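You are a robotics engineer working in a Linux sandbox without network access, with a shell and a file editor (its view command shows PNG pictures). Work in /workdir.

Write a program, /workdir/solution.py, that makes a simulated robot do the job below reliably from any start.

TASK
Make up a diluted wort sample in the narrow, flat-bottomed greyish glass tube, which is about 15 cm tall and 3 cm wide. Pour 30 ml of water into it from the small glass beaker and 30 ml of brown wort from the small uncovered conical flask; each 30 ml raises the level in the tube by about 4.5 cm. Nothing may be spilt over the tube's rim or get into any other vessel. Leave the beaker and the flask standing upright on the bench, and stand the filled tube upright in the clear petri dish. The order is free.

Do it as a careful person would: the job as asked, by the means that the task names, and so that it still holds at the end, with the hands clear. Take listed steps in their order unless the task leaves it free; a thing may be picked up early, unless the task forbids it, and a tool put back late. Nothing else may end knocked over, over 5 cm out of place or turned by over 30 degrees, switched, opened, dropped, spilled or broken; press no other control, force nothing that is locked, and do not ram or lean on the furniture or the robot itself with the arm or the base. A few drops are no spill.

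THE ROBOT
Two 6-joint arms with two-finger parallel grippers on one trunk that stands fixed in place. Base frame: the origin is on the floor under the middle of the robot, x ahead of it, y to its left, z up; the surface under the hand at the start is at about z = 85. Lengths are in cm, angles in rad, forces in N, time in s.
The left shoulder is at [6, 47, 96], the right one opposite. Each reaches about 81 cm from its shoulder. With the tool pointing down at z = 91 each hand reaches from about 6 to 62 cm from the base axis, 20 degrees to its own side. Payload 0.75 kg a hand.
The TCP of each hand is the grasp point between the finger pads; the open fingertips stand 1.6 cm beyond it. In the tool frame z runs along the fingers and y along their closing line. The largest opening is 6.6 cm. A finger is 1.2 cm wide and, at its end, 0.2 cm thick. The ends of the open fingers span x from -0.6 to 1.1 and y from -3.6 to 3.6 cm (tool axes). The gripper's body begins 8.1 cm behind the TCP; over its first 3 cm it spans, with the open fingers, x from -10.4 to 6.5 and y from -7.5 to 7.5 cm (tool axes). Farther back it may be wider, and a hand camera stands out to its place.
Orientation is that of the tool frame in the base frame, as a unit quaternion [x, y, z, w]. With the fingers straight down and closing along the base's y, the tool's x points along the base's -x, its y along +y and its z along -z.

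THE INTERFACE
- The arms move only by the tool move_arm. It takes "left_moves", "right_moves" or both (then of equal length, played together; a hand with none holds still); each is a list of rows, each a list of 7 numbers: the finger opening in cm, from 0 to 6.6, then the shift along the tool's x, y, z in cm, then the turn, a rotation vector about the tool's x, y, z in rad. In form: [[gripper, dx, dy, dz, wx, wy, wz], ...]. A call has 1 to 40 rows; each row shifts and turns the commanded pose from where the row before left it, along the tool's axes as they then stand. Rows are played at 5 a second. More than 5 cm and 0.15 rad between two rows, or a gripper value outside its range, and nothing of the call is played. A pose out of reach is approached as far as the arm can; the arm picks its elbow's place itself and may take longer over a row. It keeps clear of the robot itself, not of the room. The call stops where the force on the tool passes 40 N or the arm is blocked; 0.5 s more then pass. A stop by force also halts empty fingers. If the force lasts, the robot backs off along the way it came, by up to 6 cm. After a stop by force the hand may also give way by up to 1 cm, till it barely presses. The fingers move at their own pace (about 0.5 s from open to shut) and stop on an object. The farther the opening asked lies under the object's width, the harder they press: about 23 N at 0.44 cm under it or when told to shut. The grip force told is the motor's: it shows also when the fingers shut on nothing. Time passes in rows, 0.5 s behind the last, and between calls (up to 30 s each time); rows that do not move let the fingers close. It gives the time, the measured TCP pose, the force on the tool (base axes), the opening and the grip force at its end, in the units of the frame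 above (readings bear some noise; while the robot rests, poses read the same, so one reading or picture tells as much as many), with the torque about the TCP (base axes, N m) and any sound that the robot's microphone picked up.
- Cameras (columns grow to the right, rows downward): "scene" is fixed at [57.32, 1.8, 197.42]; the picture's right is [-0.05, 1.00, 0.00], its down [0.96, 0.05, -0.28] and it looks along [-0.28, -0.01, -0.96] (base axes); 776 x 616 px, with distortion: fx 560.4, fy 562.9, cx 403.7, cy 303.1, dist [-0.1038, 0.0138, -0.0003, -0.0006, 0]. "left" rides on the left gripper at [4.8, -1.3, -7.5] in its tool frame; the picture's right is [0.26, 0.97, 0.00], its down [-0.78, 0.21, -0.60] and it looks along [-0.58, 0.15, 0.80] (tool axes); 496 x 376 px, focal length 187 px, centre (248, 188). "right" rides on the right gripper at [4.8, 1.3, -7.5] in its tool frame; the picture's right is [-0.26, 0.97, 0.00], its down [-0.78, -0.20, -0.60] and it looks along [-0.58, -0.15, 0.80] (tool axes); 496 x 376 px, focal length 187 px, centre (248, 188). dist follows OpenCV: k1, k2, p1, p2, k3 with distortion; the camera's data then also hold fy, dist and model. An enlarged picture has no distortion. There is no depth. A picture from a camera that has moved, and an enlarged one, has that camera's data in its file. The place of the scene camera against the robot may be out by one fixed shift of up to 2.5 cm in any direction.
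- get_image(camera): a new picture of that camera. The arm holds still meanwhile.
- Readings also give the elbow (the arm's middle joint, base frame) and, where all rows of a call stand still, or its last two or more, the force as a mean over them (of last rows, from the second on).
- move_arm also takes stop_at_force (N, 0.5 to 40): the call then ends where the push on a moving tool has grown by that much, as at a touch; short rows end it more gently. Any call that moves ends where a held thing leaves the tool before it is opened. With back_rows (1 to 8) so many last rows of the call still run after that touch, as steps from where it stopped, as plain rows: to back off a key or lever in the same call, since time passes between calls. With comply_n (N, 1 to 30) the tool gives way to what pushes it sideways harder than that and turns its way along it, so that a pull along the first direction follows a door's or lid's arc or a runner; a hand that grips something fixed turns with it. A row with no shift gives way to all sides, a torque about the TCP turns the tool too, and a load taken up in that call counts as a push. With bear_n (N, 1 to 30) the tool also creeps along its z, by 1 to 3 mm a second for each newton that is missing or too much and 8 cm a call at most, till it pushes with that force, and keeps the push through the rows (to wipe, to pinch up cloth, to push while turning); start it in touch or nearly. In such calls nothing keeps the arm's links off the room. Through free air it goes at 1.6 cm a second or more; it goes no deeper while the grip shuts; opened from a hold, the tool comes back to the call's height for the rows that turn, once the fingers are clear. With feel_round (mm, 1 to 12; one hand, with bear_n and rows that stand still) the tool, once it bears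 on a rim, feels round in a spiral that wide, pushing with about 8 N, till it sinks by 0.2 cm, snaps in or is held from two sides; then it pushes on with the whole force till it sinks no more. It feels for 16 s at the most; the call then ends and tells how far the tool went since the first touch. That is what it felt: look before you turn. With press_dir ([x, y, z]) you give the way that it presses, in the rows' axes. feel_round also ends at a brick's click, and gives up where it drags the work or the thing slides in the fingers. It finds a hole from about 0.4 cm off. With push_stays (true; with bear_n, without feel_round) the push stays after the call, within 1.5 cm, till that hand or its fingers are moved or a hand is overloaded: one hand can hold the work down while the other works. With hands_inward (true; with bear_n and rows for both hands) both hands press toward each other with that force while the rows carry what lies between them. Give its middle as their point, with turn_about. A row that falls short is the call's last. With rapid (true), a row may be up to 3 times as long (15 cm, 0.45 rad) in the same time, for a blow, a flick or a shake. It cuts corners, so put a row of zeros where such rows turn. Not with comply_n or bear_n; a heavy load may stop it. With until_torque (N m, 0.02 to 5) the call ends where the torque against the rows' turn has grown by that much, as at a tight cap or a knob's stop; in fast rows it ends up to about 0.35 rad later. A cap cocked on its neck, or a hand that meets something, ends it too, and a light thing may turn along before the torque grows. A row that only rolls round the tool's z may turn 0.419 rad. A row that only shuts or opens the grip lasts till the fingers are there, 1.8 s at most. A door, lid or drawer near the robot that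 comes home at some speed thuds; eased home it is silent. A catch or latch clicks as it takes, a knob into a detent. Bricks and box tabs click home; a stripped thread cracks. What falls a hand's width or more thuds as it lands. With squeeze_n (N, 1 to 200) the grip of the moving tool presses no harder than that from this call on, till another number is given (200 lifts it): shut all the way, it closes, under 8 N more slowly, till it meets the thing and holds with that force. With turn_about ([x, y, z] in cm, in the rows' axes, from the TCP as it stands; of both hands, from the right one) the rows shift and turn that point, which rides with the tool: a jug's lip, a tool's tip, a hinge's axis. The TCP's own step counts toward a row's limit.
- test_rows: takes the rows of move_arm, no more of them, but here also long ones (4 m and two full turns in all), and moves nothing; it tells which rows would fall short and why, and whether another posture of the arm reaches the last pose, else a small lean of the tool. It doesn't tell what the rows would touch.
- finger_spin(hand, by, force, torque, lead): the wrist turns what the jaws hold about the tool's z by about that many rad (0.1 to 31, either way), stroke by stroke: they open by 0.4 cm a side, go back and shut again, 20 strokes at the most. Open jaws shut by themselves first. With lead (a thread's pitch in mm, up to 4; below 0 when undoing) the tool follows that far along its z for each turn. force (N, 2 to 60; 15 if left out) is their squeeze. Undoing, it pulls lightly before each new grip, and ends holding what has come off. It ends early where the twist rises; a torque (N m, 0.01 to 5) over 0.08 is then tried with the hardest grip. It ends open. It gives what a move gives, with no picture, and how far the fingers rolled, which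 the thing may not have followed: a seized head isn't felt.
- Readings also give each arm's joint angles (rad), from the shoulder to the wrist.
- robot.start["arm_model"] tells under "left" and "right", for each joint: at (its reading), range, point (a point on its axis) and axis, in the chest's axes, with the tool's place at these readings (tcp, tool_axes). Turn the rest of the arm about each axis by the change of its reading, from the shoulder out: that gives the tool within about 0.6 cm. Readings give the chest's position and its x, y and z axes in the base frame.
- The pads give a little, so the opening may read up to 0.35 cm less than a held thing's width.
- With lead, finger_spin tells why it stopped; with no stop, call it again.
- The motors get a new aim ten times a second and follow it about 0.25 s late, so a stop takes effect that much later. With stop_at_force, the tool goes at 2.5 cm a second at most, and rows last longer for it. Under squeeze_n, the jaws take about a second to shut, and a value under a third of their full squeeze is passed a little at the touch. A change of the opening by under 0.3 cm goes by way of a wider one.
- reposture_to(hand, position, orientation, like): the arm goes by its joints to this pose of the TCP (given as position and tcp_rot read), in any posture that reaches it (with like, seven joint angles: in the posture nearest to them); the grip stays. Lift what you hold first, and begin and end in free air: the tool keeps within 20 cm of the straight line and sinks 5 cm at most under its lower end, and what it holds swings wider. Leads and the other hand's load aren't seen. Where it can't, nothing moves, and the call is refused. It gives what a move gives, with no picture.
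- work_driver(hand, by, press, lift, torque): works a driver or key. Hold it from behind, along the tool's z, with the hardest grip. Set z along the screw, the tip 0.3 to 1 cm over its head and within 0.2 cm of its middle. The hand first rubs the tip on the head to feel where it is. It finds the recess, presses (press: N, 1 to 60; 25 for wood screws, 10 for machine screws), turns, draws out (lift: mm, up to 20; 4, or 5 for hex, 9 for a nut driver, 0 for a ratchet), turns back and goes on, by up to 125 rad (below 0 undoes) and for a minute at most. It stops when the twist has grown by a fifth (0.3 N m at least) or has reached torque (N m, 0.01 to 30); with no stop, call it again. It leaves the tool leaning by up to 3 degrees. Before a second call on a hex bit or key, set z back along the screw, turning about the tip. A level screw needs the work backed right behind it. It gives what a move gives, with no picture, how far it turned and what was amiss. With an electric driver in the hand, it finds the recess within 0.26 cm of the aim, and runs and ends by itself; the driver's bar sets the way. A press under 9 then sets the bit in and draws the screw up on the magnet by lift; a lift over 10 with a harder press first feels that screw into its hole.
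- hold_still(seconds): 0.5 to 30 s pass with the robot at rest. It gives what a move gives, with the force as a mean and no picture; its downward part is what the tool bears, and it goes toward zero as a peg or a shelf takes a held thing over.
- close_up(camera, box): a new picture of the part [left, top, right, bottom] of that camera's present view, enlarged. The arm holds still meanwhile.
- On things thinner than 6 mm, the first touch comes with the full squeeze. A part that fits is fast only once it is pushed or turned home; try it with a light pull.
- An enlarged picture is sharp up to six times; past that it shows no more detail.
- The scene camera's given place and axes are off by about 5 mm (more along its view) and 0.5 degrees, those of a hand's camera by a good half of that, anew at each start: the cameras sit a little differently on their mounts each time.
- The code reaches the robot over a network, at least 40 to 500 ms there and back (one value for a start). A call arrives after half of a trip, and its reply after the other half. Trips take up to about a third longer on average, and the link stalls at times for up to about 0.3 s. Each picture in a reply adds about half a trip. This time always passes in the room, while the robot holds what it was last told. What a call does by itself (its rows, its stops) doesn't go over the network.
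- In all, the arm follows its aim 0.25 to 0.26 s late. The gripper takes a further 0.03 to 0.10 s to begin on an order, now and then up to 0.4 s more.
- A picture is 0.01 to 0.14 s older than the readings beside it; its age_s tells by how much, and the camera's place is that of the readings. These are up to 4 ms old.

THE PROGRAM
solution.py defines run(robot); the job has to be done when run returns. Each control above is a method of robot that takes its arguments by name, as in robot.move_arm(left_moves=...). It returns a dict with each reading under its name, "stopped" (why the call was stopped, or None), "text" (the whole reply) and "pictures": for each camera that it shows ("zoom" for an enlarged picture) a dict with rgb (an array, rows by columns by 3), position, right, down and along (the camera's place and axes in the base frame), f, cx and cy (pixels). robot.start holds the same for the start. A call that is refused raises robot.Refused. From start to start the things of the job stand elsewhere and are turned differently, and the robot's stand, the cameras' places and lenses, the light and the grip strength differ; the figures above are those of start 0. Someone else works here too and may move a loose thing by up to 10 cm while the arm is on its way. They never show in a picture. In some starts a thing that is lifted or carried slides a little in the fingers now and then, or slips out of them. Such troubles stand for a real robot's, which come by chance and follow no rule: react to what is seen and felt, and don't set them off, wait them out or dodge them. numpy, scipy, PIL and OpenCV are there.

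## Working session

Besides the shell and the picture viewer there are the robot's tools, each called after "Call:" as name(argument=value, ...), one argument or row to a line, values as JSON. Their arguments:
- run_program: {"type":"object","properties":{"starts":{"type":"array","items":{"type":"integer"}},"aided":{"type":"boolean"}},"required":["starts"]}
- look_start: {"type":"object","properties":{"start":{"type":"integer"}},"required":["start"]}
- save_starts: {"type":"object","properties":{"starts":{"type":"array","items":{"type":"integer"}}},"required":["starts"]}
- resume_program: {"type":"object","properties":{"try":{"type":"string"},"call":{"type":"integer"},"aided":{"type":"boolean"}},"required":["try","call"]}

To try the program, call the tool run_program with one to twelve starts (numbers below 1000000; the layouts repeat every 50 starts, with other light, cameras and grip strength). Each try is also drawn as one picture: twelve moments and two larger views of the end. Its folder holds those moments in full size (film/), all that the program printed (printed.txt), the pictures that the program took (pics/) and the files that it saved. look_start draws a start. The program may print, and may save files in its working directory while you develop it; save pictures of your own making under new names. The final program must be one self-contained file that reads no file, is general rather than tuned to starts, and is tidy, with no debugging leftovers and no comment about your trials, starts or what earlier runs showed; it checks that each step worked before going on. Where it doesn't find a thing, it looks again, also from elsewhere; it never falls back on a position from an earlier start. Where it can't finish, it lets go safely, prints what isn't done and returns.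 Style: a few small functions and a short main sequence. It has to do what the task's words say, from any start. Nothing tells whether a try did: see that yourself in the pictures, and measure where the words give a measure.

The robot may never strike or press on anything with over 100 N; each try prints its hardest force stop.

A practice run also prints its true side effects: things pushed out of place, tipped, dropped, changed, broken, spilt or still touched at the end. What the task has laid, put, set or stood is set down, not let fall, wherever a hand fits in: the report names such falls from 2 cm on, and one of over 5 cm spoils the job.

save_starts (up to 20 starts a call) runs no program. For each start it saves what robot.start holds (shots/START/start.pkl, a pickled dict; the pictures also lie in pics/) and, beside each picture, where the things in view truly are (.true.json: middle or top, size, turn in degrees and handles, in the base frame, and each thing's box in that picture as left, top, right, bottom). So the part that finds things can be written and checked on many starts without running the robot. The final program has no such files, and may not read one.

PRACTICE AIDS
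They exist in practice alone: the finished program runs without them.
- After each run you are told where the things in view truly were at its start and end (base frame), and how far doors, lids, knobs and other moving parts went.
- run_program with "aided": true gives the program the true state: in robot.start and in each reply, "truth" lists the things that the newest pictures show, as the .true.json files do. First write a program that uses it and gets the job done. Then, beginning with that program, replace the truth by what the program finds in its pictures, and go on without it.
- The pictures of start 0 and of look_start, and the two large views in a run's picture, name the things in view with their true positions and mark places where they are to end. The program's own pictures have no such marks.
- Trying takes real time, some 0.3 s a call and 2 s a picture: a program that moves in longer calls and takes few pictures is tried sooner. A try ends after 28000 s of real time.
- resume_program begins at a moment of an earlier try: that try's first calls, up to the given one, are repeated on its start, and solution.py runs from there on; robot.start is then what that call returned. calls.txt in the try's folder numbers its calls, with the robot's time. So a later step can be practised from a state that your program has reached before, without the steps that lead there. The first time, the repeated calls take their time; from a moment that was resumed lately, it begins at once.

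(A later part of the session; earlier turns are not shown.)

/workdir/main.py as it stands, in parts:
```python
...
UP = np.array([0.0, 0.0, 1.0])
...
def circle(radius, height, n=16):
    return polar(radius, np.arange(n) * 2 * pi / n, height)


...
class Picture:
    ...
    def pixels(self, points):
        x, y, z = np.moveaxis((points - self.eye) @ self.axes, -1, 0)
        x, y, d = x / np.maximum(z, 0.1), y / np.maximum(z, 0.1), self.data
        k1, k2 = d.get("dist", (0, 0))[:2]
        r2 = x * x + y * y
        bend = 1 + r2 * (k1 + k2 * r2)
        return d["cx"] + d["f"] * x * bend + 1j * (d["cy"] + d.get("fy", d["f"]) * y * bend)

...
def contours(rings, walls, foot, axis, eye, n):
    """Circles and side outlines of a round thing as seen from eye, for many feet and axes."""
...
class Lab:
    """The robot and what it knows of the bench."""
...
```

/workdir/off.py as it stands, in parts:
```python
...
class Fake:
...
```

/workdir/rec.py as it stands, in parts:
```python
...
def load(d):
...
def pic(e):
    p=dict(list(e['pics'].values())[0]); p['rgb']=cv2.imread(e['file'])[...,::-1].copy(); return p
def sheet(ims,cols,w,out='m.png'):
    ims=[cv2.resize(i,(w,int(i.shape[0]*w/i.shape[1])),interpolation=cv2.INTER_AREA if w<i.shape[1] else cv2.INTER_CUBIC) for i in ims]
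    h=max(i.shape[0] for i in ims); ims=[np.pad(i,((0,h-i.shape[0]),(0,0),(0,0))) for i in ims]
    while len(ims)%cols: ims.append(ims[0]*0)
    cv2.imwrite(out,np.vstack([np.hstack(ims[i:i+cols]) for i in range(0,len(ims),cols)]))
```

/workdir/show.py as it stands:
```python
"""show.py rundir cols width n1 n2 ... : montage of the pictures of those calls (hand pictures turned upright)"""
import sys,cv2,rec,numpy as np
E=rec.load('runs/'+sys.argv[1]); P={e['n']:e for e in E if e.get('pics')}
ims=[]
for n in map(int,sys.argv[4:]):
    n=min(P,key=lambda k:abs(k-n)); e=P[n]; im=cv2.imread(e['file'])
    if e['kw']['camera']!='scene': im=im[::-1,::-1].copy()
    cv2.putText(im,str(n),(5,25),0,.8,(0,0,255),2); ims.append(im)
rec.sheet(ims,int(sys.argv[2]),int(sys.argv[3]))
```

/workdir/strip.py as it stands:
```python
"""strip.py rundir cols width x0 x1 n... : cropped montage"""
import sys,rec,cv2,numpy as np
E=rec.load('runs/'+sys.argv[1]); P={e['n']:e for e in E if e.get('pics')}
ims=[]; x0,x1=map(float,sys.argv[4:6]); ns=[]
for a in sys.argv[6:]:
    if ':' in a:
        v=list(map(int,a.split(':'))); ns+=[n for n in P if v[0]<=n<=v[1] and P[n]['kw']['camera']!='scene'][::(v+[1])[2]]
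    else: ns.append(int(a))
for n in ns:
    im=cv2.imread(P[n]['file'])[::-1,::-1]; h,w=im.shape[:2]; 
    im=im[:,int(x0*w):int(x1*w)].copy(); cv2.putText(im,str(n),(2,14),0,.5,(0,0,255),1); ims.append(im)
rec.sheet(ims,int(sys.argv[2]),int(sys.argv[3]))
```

```bash
cd /workdir; ls -l --time-style=+%T runs/015*/main_used.py runs/015*/log.txt; cat > lg.sh <<'EOF'
#!/bin/bash
grep -v -e tips -e ' fit ' runs/$1/log.txt | sed 's/MARK //; s/true-believed//; s/array//g; s/  */ /g' | cut -c1-170
EOF
chmod +x lg.sh; ./lg.sh 015_start24
```

```text
-rw-r--r-- 1 agent agent 14629 13:24:26 runs/015_start24/log.txt
-rw-r--r-- 1 agent agent 40173 13:04:33 runs/015_start24/main_used.py
-rw-r--r-- 1 agent agent  2258 13:09:19 runs/015_start4/log.txt
-rw-r--r-- 1 agent agent 40173 13:04:38 runs/015_start4/main_used.py
-rw-r--r-- 1 agent agent  4747 13:11:34 runs/015_start7/log.txt
-rw-r--r-- 1 agent agent 40173 13:04:37 runs/015_start7/main_used.py
#48 t=177 calib [ 1.53 -0.26 -1.56] [-0.26 0.09 0.37 -0.07 0.41 -0.41 -1.22 -0.68 -1.72 0.48 0.37 -0.03 -1.4 -0.05 1.47] 0.08
#53 t=177 survey [('flask', ([ 0.32, -0.34])), ('beaker', ([ 0.25, -0.2 ])), ('dish', ([ 0.17, -0.19])), ('tube', ([ 0.32, -0.31]))]
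#53 t=177 station tube [37.46 -3.33 85. ] 1.17 [-1.4]
#53 t=177 plan tube left -1 [ 0.79 1.83 -0.61 13.41 16.57] 0.48
#58 t=193 hover tube w=6.60 tilt 0.3 true 0 [-0.19 0.35 -4.91] lag [-0.11 -0.04 -0.09]
#63 t=201 the tube has been moved
#68 t=201 survey [('flask', ([ 0.34, -0.34])), ('beaker', ([ 0.25, -0.19])), ('dish', ([ 0.18, -0.17])), ('tube', ([ 0.31, -0.31]))]
#68 t=201 station tube [37.38 -3.1 85. ] 1.17 [-1.4]
#68 t=201 plan tube left -1 [ 0.85 1.85 -1.01 9.88 16.73] 0.45
#74 t=216 hover tube w=6.60 tilt 0.5 true 0 [-0.21 0.32 -4.89] lag [-0.08 -0.04 -0.11]
#81 t=222 before grip tube w=6.60 tilt 0.4 true 0 [0.6 0.33 0.15] lag [-0.08 0.1 -0.15]
#83 t=224 gripped tube w=3.09 tilt 0.2 true 0 [0.5 0.55 0.22] lag [ 0.01 -0.1 -0.22]
#84 t=227 lifted tube w=3.09 tilt 0.3 true 1 [0.49 0.53 0.22] lag [-0.08 -0.07 -0.1 ]
#89 t=234 held tube w=3.06 tilt 0.3 true 1 [ 0.43 -0.09 0.11] lag [-0.09 -0. -0.11]
#90 t=237 down tube w=3.06 tilt 0.6 true 0 [ 0.47 -0.07 0.12] lag [0.21 0.08 0.48]
#93 t=241 released tube w=6.56 tilt 0.2 true 0 [ 0.51 -0.15 0.69] lag [ 0.2 0.13 -0.09]
#101 t=249 survey [('flask', ([ 0.31, -0.35])), ('beaker', ([ 0.25, -0.2 ])), ('dish', ([ 0.17, -0.19])), ('tube', ([ 0.27, -0.22]))]
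#101 t=249 plan flask left 1 [ 0.24 -1.67 -0.01 16.87 17. ] 1.2
#101 t=249 watch [ 0.5 21.59 29.55 0.98] 0.7
#106 t=266 hover flask w=6.56 tilt 0.3 true 0 [-0.37 0.36 -4.95] lag [ 0.05 -0.03 -0.05]
#109 t=269 before grip flask w=6.56 tilt 0.2 true 0 [-0.38 0.18 -0.06] lag [0.08 0.09 0.06]
#111 t=272 gripped flask w=3.30 tilt 0.3 true 0 [-0.28 0.29 0.17] lag [ 0.01 -0.04 -0.17]
#112 t=275 lifted flask w=3.30 tilt 1.1 true 0 [-0.28 0.25 0.26] lag [-0.03 -0.14 -0.83]
#116 t=284 tube from hand [-0.71 0.51 -0.23] 0.64
#122 t=288 held flask w=3.23 tilt 71.0 true 69 [-0.41 0.18 0.01] lag [-0. -0.13 -0.13]
#123 t=288 level 0.00 flask w=3.23 tilt 71.0 true 69 [-0.41 0.18 0.01] lag [-0. -0.13 -0.13]
#125 t=290 level 0.00 flask w=3.23 tilt 78.4 true 76 [-0.32 0.17 -0.05] lag [0.01 0.09 0.24]
#127 t=291 level 0.00 flask w=3.23 tilt 79.3 true 77 [-0.38 0.16 0.05] lag [-0.02 0.1 -0.07]
#129 t=292 level 0.00 flask w=3.23 tilt 80.3 true 78 [-0.38 0.12 0.02] lag [ 0.01 0.04 -0.06]
#131 t=293 level 0.00 flask w=3.23 tilt 81.1 true 79 [-0.37 0.13 0.05] lag [-0. 0.03 -0.07]
#133 t=294 level 0.00 flask w=3.23 tilt 81.5 true 80 [-0.39 0.19 -0.02] lag [ 0. -0.02 0.03]
#135 t=295 level 0.00 flask w=3.23 tilt 82.0 true 80 [-0.4 0.15 0.03] lag [-0. -0.06 0.12]
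#137 t=296 level 0.00 flask w=3.23 tilt 82.6 true 80 [-0.41 0.18 -0.03] lag [-0.01 -0.09 0.01]
#139 t=297 level 0.00 flask w=3.23 tilt 83.7 true 82 [-0.39 0.16 -0.02] lag [-0.02 -0.06 -0.03]
#141 t=298 level 0.00 flask w=3.23 tilt 83.9 true 82 [-0.4 0.12 -0.04] lag [-0.02 -0. 0.06]
#143 t=299 level 0.00 flask w=3.23 tilt 84.4 true 82 [-0.41 0.12 0.02] lag [-0.01 0. 0.03]
#145 t=300 level 0.00 flask w=3.23 tilt 85.3 true 83 [-0.35 0.15 -0.01] lag [-0. 0.08 -0.04]
#147 t=301 level 1.00 flask w=3.23 tilt 85.7 true 84 [-0.33 0.19 0.05] lag [-0.03 0.06 -0.07]
#149 t=302 level 1.85 flask w=3.23 tilt 85.9 true 84 [-0.33 0.2 0.04] lag [ 0.02 -0.15 -0.08]
#151 t=304 level 1.90 flask w=3.23 tilt 86.0 true 84 [-0.34 0.17 -0.03] lag [ 0.02 -0.12 -0.12]
#153 t=305 level 2.00 flask w=3.23 tilt 79.7 true 78 [-0.35 0.16 -0.04] lag [-0.05 -0.13 -0.77]
#155 t=306 level 2.15 flask w=3.23 tilt 79.7 true 78 [-0.35 0.11 -0.01] lag [-0.05 -0.09 -0.8 ]
#157 t=309 level 2.15 flask w=3.23 tilt 79.8 true 78 [-0.35 0.19 0.04] lag [-0.06 -0.06 -0.76]
#159 t=314 level 2.15 flask w=3.23 tilt 79.6 true 78 [-0.35 0.16 -0.04] lag [-0.06 -0.03 -0.67]
#161 t=322 level 2.15 flask w=3.23 tilt 79.4 true 77 [-0.36 0.19 0. ] lag [-0.05 0.05 -0.49]
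#163 t=324 level 2.15 flask w=3.23 tilt 84.2 true 82 [-0.4 0.13 0.03] lag [0.02 0.09 0.43]
#165 t=325 level 2.15 flask w=3.23 tilt 84.4 true 82 [-0.42 0.16 -0.02] lag [0.04 0.06 0.26]
#167 t=326 level 2.15 flask w=3.23 tilt 84.7 true 83 [-0.31 0.16 -0.03] lag [ 0.01 -0.02 0.13]
#169 t=327 level 2.10 flask w=3.23 tilt 85.8 true 84 [-0.34 0.18 0. ] lag [ 0.04 -0.03 -0.02]
#171 t=328 level 2.15 flask w=3.23 tilt 86.1 true 84 [-0.42 0.15 0.02] lag [ 0.03 0.01 -0.1 ]
#173 t=329 level 2.25 flask w=3.23 tilt 87.1 true 85 [-0.4 0.17 0.04] lag [ 0.02 0.01 -0.12]
#175 t=330 level 2.75 flask w=3.23 tilt 87.6 true 86 [-0.4 0.13 -0.02] lag [ 0. -0.03 -0.03]
#177 t=331 level 3.55 flask w=3.23 tilt 87.7 true 86 [-0.38 0.23 -0.01] lag [-0.01 -0.03 -0.05]
#179 t=332 level 4.00 flask w=3.23 tilt 87.7 true 86 [-0.37 0.14 -0.01] lag [-0.01 -0.04 -0.05]
#181 t=333 level 4.30 flask w=3.23 tilt 81.6 true 79 [-0.33 0.18 0.05] lag [-0.06 -0.13 -0.8 ]
#183 t=335 level 4.30 flask w=3.23 tilt 81.6 true 79 [-0.42 0.17 0.03] lag [-0.07 -0.12 -0.78]
#185 t=338 level 4.65 flask w=3.23 tilt 81.5 true 79 [-0.4 0.16 -0. ] lag [-0.1 -0.11 -0.74]
#187 t=342 level 4.70 flask w=3.23 tilt 81.4 true 79 [-0.4 0.11 0.02] lag [-0.1 -0.06 -0.66]
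#189 t=351 level 4.70 flask w=3.23 tilt 81.1 true 79 [-0.4 0.19 0.05] lag [-0.11 -0.04 -0.47]
#199 t=368 held flask w=3.23 tilt 0.3 true 2 [-0.49 0.15 0.19] lag [-0.02 -0. 0.01]
#200 t=371 down flask w=3.23 tilt 0.8 true 2 [-0.49 0.19 0.19] lag [ 0.13 -0.04 0.51]
#203 t=375 released flask w=6.60 tilt 0.4 true 0 [-0.44 -0.08 0.54] lag [0.11 0.05 0.06]
#211 t=387 survey [('flask', ([ 0.41, -0.25])), ('beaker', ([ 0.25, -0.2 ])), ('dish', ([ 0.17, -0.19])), ('tube', ([ 0.24, -0.26]))]
#211 t=387 plan beaker right -1 [ 1.42 2.48 0.36 17. 4.68] 1.01
#211 t=387 watch [-1.06 27.17 29.72 1.03] 0.75
#215 t=400 hover beaker w=6.60 tilt 0.0 true 0 [-0.29 0.38 -4.87] lag [ 0.04 -0.18 -0.07]
#218 t=403 before grip beaker w=6.60 tilt 0.3 true 0 [-0.12 0.05 0. ] lag [-0.12 0.14 0.04]
#220 t=406 gripped beaker w=0.37 tilt 0.6 true 1 [-0.02 -0.13 0.22] lag [-0.21 -0.01 -0.2 ]
#221 t=409 lifted beaker w=0.37 tilt 0.3 true 2 [-0.06 -0.12 0.19] lag [ 0.1 -0.11 -0.23]
#225 t=416 tube from hand [-0.45 -0.07 0.1 ] 0.62
#234 t=422 held beaker w=0.37 tilt 54.6 true 57 [-0.01 -0.01 0.37] lag [ 0.03 -0.06 0.23]
#235 t=422 level 4.60 beaker w=0.37 tilt 54.6 true 57 [-0.01 -0.01 0.37] lag [ 0.03 -0.06 0.23]
#237 t=424 level 4.60 beaker w=0.37 tilt 63.0 true 65 [-0.06 0.04 0.33] lag [ 0.06 -0.07 -0.07]
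#239 t=425 level 4.60 beaker w=0.37 tilt 64.0 true 66 [-0.08 -0.02 0.31] lag [ 0.01 -0.04 -0.16]
#241 t=426 level 4.70 beaker w=0.37 tilt 65.0 true 67 [-0.11 -0.01 0.3 ] lag [ 0.08 -0.14 0.05]
#243 t=427 level 4.55 beaker w=0.37 tilt 66.1 true 68 [-0.02 -0.02 0.36] lag [ 0. -0.07 0.27]
#245 t=428 level 0.00 beaker w=0.37 tilt 67.0 true 69 [-0.03 0.03 0.33] lag [-0.05 -0.1 0. ]
#247 t=429 level 0.95 beaker w=0.37 tilt 68.1 true 70 [ 0. -0.01 0.33] lag [-0.04 0.04 -0.1 ]
#249 t=430 level 0.95 beaker w=0.37 tilt 68.3 true 70 [-0.01 -0.02 0.36] lag [-0.04 0.07 -0.24]
#251 t=431 level 1.00 beaker w=0.37 tilt 69.3 true 71 [-0.03 0.05 0.39] lag [0.01 0.07 0.02]
#253 t=432 level 1.05 beaker w=0.37 tilt 70.0 true 72 [-0.03 0.07 0.31] lag [0.06 0.02 0.01]
#255 t=433 level 0.90 beaker w=0.37 tilt 71.2 true 73 [-0.06 0.02 0.34] lag [0.01 0.04 0.17]
#257 t=434 level 0.95 beaker w=0.37 tilt 72.3 true 74 [-0.03 0.01 0.33] lag [ 0.03 -0.04 0.08]
#259 t=435 level 0.95 beaker w=0.37 tilt 73.1 true 75 [-0.1 -0.05 0.36] lag [-0.04 -0.01 0.15]
#261 t=436 level 0.95 beaker w=0.37 tilt 74.1 true 76 [-0.09 0.01 0.36] lag [-0.01 -0.06 -0.05]
#263 t=437 level 0.95 beaker w=0.37 tilt 75.3 true 77 [-0.09 -0. 0.36] lag [0.03 0.03 0.05]
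#265 t=438 level 7.50 beaker w=0.37 tilt 76.0 true 78 [-0.09 0.02 0.29] lag [-0.01 0.08 0.03]
#267 t=440 level 7.75 beaker w=0.37 tilt 69.3 true 71 [-0.09 0.01 0.36] lag [-0.11 0.22 -0.36]
#269 t=441 level 9.05 beaker w=0.37 tilt 69.3 true 71 [-0.04 0.02 0.37] lag [-0.07 0.2 -0.27]
#271 t=444 level 9.05 beaker w=0.37 tilt 69.2 true 71 [-0.05 0.01 0.35] lag [-0.05 0.2 -0.14]
#273 t=448 level 9.15 beaker w=0.37 tilt 69.4 true 71 [-0.09 0. 0.38] lag [-0.03 0.19 0.02]
#275 t=457 level 9.10 beaker w=0.37 tilt 69.3 true 71 [-0.11 0. 0.31] lag [-0.01 0.16 0.29]
#277 t=458 level 9.10 beaker w=0.34 tilt 74.0 true 76 [-0.06 -0.05 0.36] lag [-0.03 -0.02 -0.15]
#279 t=459 level 9.10 beaker w=0.34 tilt 74.4 true 76 [-0.08 0.07 0.34] lag [-0.03 -0.08 -0.24]
#281 t=460 level 9.15 beaker w=0.34 tilt 74.9 true 77 [-0.11 0.01 0.35] lag [ 0.07 0.02 -0.14]
#283 t=462 level 9.10 beaker w=0.34 tilt 76.1 true 78 [-0.12 -0.03 0.36] lag [ 0.02 0.04 -0.24]
#285 t=463 level 9.15 beaker w=0.34 tilt 69.3 true 71 [-0.07 -0. 0.37] lag [-0.04 0.2 -0.17]
#287 t=464 level 9.05 beaker w=0.37 tilt 69.3 true 71 [-0.1 -0.02 0.38] lag [-0.02 0.2 -0.08]
#289 t=467 level 9.10 beaker w=0.34 tilt 69.3 true 71 [-0.09 -0.02 0.35] lag [-0.03 0.2 0.05]
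#291 t=472 level 9.05 beaker w=0.34 tilt 69.3 true 71 [-0.01 -0.01 0.29] lag [-0.01 0.18 0.21]
#293 t=480 level 9.15 beaker w=0.34 tilt 69.3 true 71 [-0.04 0.03 0.36] lag [0.01 0.12 0.44]
#302 t=495 held beaker w=0.34 tilt 0.4 true 2 [ 0.05 -0.17 0.23] lag [ 0.09 -0.16 0.03]
#303 t=498 down beaker w=0.37 tilt 0.6 true 2 [-0.06 -0.17 0.23] lag [0.09 0.14 0.54]
#306 t=504 released beaker w=6.60 tilt 0.8 true 0 [ 0.01 -0.33 0.13] lag [0.11 0.18 0.53]
#314 t=512 survey [('flask', ([ 0.41, -0.25])), ('beaker', ([ 0.29, -0.15])), ('dish', ([ 0.19, -0.19])), ('tube', ([ 0.28, -0.25]))]
#314 t=512 plan tube right -1 [ 0.58 1.62 0.01 17. 17. ] 0.21
#318 t=527 hover tube w=6.60 tilt 0.3 true 0 [-0.22 0.23 -5.01] lag [-0.08 -0.01 0.01]
#321 t=531 before grip tube w=6.60 tilt 0.1 true 0 [-0.32 0.25 -0.02] lag [ 0.04 -0.05 0.02]
#323 t=533 gripped tube w=2.86 tilt 0.3 true 0 [-0.28 0.16 0.2 ] lag [ 0.02 -0.04 -0.2 ]
#324 t=536 lifted tube w=2.86 tilt 0.7 true 1 [-0.44 0.18 0.17] lag [ 0.02 -0.07 -0.17]
#333 t=546 held tube w=2.86 tilt 0.4 true 1 [-0.39 0.2 0.33] lag [-0.08 0.01 -0.23]
#334 t=548 down tube w=2.86 tilt 0.6 true 1 [-0.36 0.13 0.29] lag [0.02 0.22 0.71]
#337 t=554 released tube w=6.60 tilt 1.2 true 0 [-0.4 0.22 0.28] lag [0.04 0.18 0.72]
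#345 t=564 survey [('flask', ([ 0.4 , -0.25])), ('beaker', ([ 0.28, -0.16])), ('dish', ([ 0.19, -0.17])), ('tube', ([ 0.36, -0.31]))]
#345 t=564 END cpu 40 {'beaker': ([40.1, -16.6, 89.8], 0), 'tube': ([55.0, -14.3, 92.9], 0), 'flask': ([42.2, 14.1, 92.1], 0), 'dish': ([55.1, -14.6, 85.7], 0)}
```

```bash
cd /workdir && ./lg.sh 015_start7 | head -24; python3 - <<'EOF'
import rec,numpy as np
E=rec.load('runs/015_start4')
prev=None
for e in E:
    if 'read' in e:
        t=e['truth']['tube']; k=(tuple(t['centre']),t['tilt'])
        if k!=prev: print(e['n'],e['call'],list(e['kw'])[0],k,e['read']['left_position'],e['read']['right_position'], 'prev',last['read']['left_position'] if prev else '',last['read']['right_position'] if prev else '')
        prev=k; last=e
E=rec.load('runs/015_start24')
import collections
W=collections.defaultdict(list)
for e in E:
    if 'wall' in e: W[e['call']].append(e['wall'])
for k,v in W.items(): print(k,len(v),np.sum(v).round(),np.median(v).round(2),np.max(v).round(1))
EOF
```

```text
#57 t=205 calib [ 1.26 0.02 -0.1 ] [ 0.13 -0.09 -0.18 -0.34 -0.15 0.17 0.63 0.9 2.59 0.13 -0.06 0.37 -0.54 1. 2.55] 0.069
#62 t=205 survey [('flask', ([-0.51, -0.09])), ('beaker', ([-0.52, -0. ])), ('dish', ([-0.64, 0.1 ])), ('tube', ([-0.48, -0.1 ]))]
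#62 t=205 station tube [ 33.61 -17.83 85. ] 1.09 [-2.01]
#62 t=205 plan tube left 1 [ 0.45 -1.45 -0.98 17. 12.17] 1.04
#65 t=223 hover tube w=6.59 tilt 0.4 true 0 [ 0.4 0.13 -5.1 ] lag [ 0.06 -0.05 0.1 ]
#70 t=229 before grip tube w=6.59 tilt 0.1 true 0 [ 0.47 -0.08 0.05] lag [ 0.03 0.15 -0.05]
#72 t=232 gripped tube w=2.89 tilt 0.2 true 1 [ 0.27 0.01 -0.14] lag [ 0.09 -0.12 0.14]
#73 t=234 move_arm TEXT ['stopped in row 10 (left hand): the held thing left the tool; the commanded pose is now the measured one'] stopped in row 10 (left hand): the hel
#76 t=245 stopped in row 10 (left hand): the held thing left the tool; the commanded pose is now the measured one
#119 t=308 Traceback (most recent call last):
 File "/workdir/main.py", line 872, in run
 step()
 ~~~~^^
 File "/workdir/main.py", line 868, in <lambda>
 for step in (lambda: arrange(lab, [lab.flask, lab.beaker]), lambda: pour(lab, lab.flask, PORTION), lambda: pour(lab, lab.beaker, 2 * PORTION),
 ~~~~~~~^^^^^^^^^^^^^^^^^^^^^^^^^^^^^^
 File "/workdir/main.py", line 805, in arrange
 stand(lab, lab.tube, handy_place(lab, lab.tube, reaches))
 ~~~~~^^^^^^^^^^^^^^^^^^^^^^^^^^^^^^^^^^^^^^^^^^^^^^^^^^^^
 File "/workdir/main.py", line 792, in stand
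 hand.take()
 ~~~~~~~~~^^
 File "/workdir/main.py", line 758, in take
 self.move(self.route[1], 7)
1 move_arm left_moves ((39.2, 6.6, 92.5), 0) [13.63, 25.15, 118.12] [27.93, -21.81, 120.73] prev  
7 move_arm left_moves ((47.6, 10.3, 86.6), 90) [45.11, 3.11, 105.84] [13.69, -25.45, 118.35] prev [47.5, 19.92, 123.47] [13.71, -25.41, 118.32]
8 move_arm left_moves ((47.6, 10.4, 86.5), 90) [41.61, -4.09, 120.1] [13.7, -25.45, 118.37] prev [45.11, 3.11, 105.84] [13.69, -25.45, 118.35]
move_arm 186 830.0 4.22 11.3
get_image 20 25.0 1.15 2.2
close_up 123 173.0 1.34 3.0
hold_still 16 127.0 5.95 23.5
```

```bash
cd /workdir && python3 strip.py 015_start24 10 185 .34 .66 145:155 175:185 243:269
```

```text
(no output)
```

View /workdir/m.png

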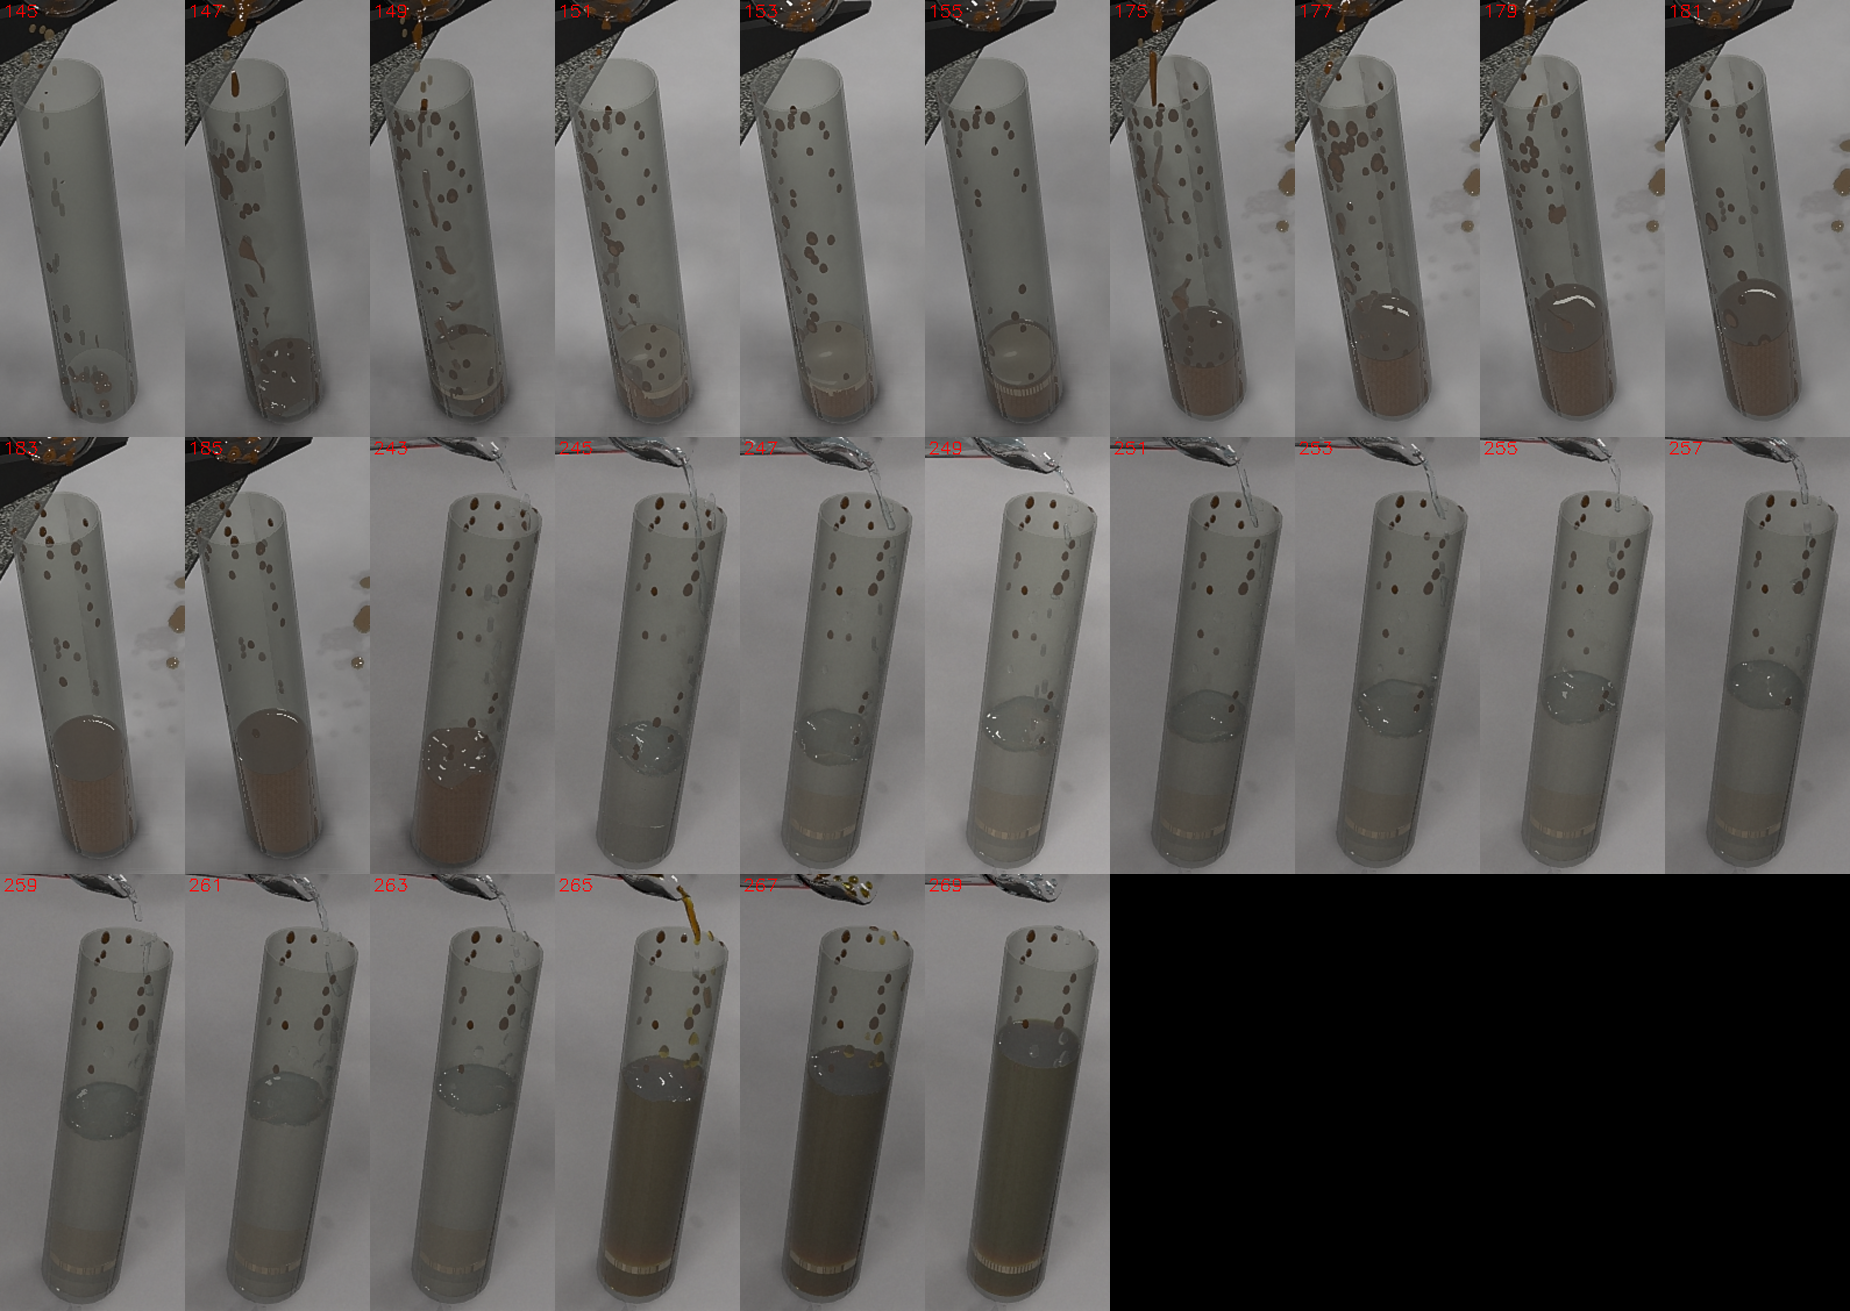

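```bash
cd /workdir && python3 - <<'EOF'
import rec,numpy as np
for run,ns,side,k in (('015_start7',range(70,75),'left','tube'),('013_start0',(94,95,96,97,111,112,113),'left','flask'),('015_start24',range(82,85),'left','tube')):
    for e in rec.load('runs/'+run):
        if e['n'] in ns and 'read' in e:
            r=e['read']; t=e['truth'][k]
            print(run,e['n'],r['clock'],len(e['kw'].get(side+'_moves',[])),e['kw'].get('squeeze_n'),'z',r[side+'_position'][2],'w',r[side+'_grip_width'],'F',r[side+'_gripper_force'],t['centre'],t['tilt'],[l for l in r['text'].split('\n') if 'sound' in l or 'heard' in l])
EOF
python3 strip.py 015_start24 6 310 .35 .9 161:171
```

```text
015_start7 70 229.1 1 None z 97.18 w 6.59 F 0.0 [50.5, 18.3, 92.5] 0 []
015_start7 71 230.5 3 6 z 97.36 w 5.11 F 0.0 [50.5, 18.3, 92.5] 0 []
015_start7 72 231.8 3 200 z 97.37 w 2.89 F 31.6 [50.4, 18.1, 92.5] 1 []
015_start7 73 234.5 14 None z 108.11 w 0.0 F 25.1 [41.6, 22.4, 86.6] 90 []
015_start7 74 235.8 3 None z 107.73 w 6.59 F 0.1 [41.6, 22.8, 86.5] 90 []
013_start0 94 223.8 3 6 z 97.13 w 4.83 F 0.0 [40.4, 22.5, 92.1] 0 []
013_start0 95 225.5 3 200 z 97.11 w 3.25 F 22.5 [40.4, 22.6, 92.1] 1 []
013_start0 96 229.0 14 None z 112.32 w 0.0 F 18.3 [42.2, 22.0, 92.1] 0 []
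013_start0 97 230.6 3 None z 112.3 w 6.59 F 0.0 [42.2, 22.0, 92.1] 0 []
013_start0 111 259.3 3 6 z 97.21 w 5.1 F 0.2 [42.2, 22.0, 92.1] 0 []
013_start0 112 260.6 3 200 z 97.2 w 3.3 F 22.9 [42.2, 22.0, 92.1] 0 []
013_start0 113 263.9 14 None z 112.1 w 3.3 F 23.3 [42.2, 21.8, 107.0] 2 []
015_start24 82 223.2 3 6 z 97.67 w 5.1 F 0.0 [51.5, 11.4, 92.5] 0 []
015_start24 83 224.4 3 200 z 97.66 w 3.09 F 33.2 [51.5, 11.4, 92.5] 0 []
015_start24 84 226.8 9 None z 107.62 w 3.09 F 33.3 [51.4, 11.4, 102.5] 1 []
```

View /workdir/m.png

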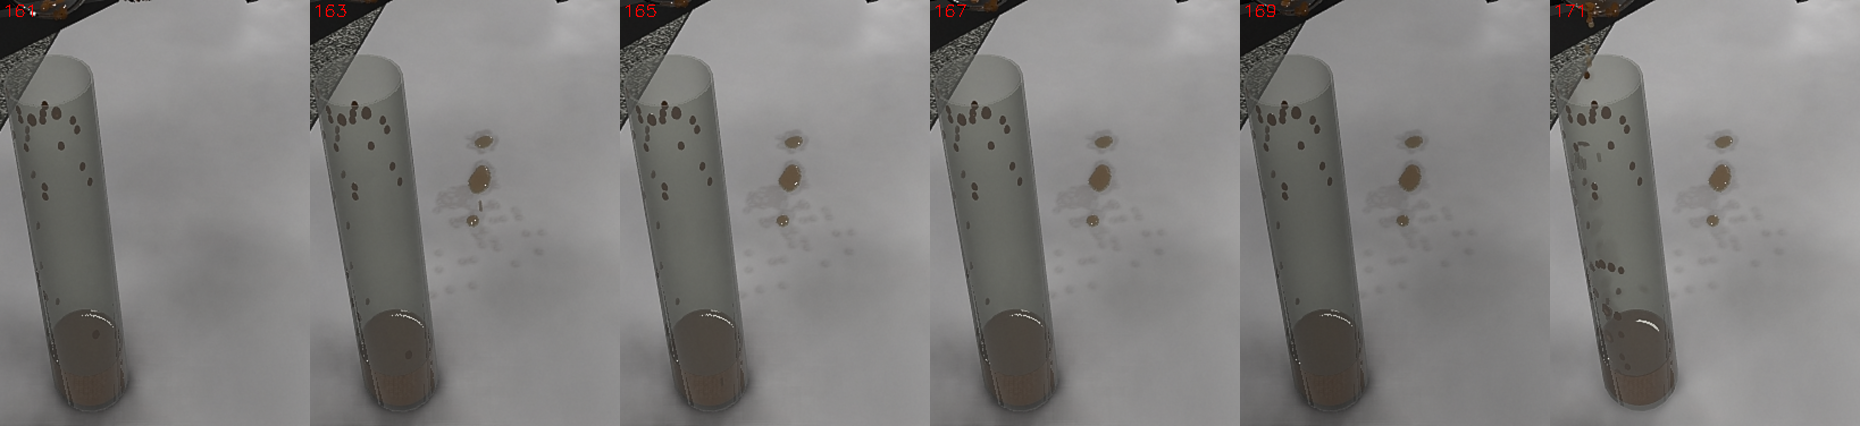

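```bash
cd /workdir && python3 show.py 015_start24 4 460 120 121 122 211 232 233 234 314 275 277 285 345
```

```text
(no output)
```

View /workdir/m.png

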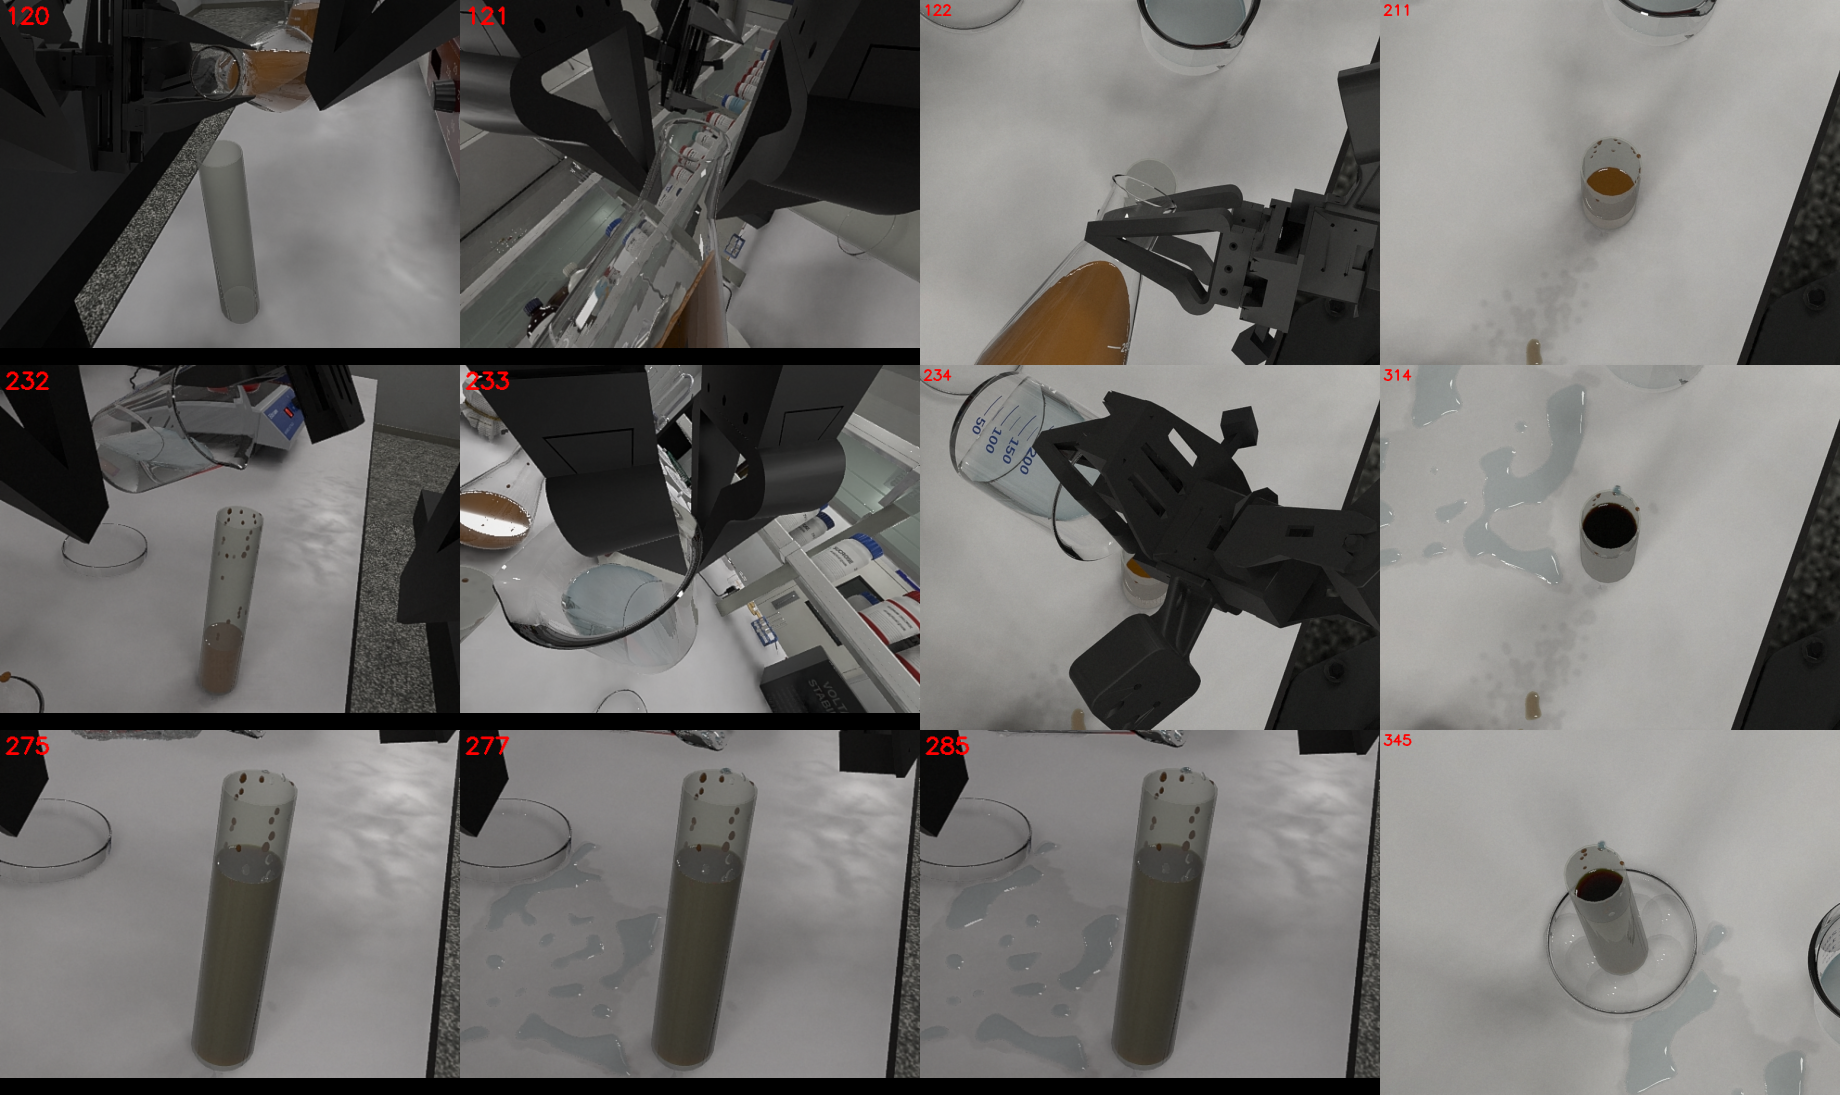

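```bash
cd /workdir && cat >> rec.py <<'EOF'
def pictures(E):
    """call number -> main.Picture as the program had it"""
    import main as M
    out={}
    for a,b in zip(E,E[1:]):
        if a.get('pics') and b['call']=='picture':
            def make(a=a,b=b):
                p=M.Picture(pic(a),np.eye(4)); p.eye=b['eye'].copy(); p.axes=b['axes']; p.camera=a['kw']['camera']; p.truth=a['truth']; p.read_=a['read']; return p
            out[a['n']]=make
    return out
def draw(p,sets,k=2):
    im=cv2.resize(p.rgb[...,::-1],None,fx=k,fy=k,interpolation=cv2.INTER_CUBIC)
    for curves,col in sets:
        for c in curves:
            for z in p.pixels(c).ravel():
                if abs(z)<5000: cv2.circle(im,(int(z.real*k),int(z.imag*k)),1,col,-1)
    return im
EOF
cat > h1.py <<'EOF'
import rec,main as M,numpy as np,off,cam,cv2
from main import *
lab=M.Lab(off.Fake(cam.load(0)[0])); E=rec.load('runs/015_start24'); P=rec.pictures(E); ims=[]
marks=[e for e in E if e['call']=='mark']
for i,e in enumerate(marks):
    if e['mark']=='held':
        g=getattr(lab,e['glass']); T=e['believed']; pour='seen' in marks[i+1]
        for n in ((e['n']-2,e['n']) if pour else (e['n']-1,)):
            p=P[n]()
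            if pour and p.camera!='scene': p.eye+=e['tube']-marks[i+1]['seen']
            im=rec.draw(p,[(contours(g.profile,g.profile,T[:3,3],T[:3,2],p.eye,60),(0,0,255)),(contours(lab.tube.rings,lab.tube.profile,e['tube'],UP,p.eye,40) if pour else [],(0,255,0))])
            ims.append(im if p.camera=='scene' else im[::-1,::-1])
rec.sheet(ims[:-1],3,660)
EOF
python3 h1.py
```

```text
(no output)
```

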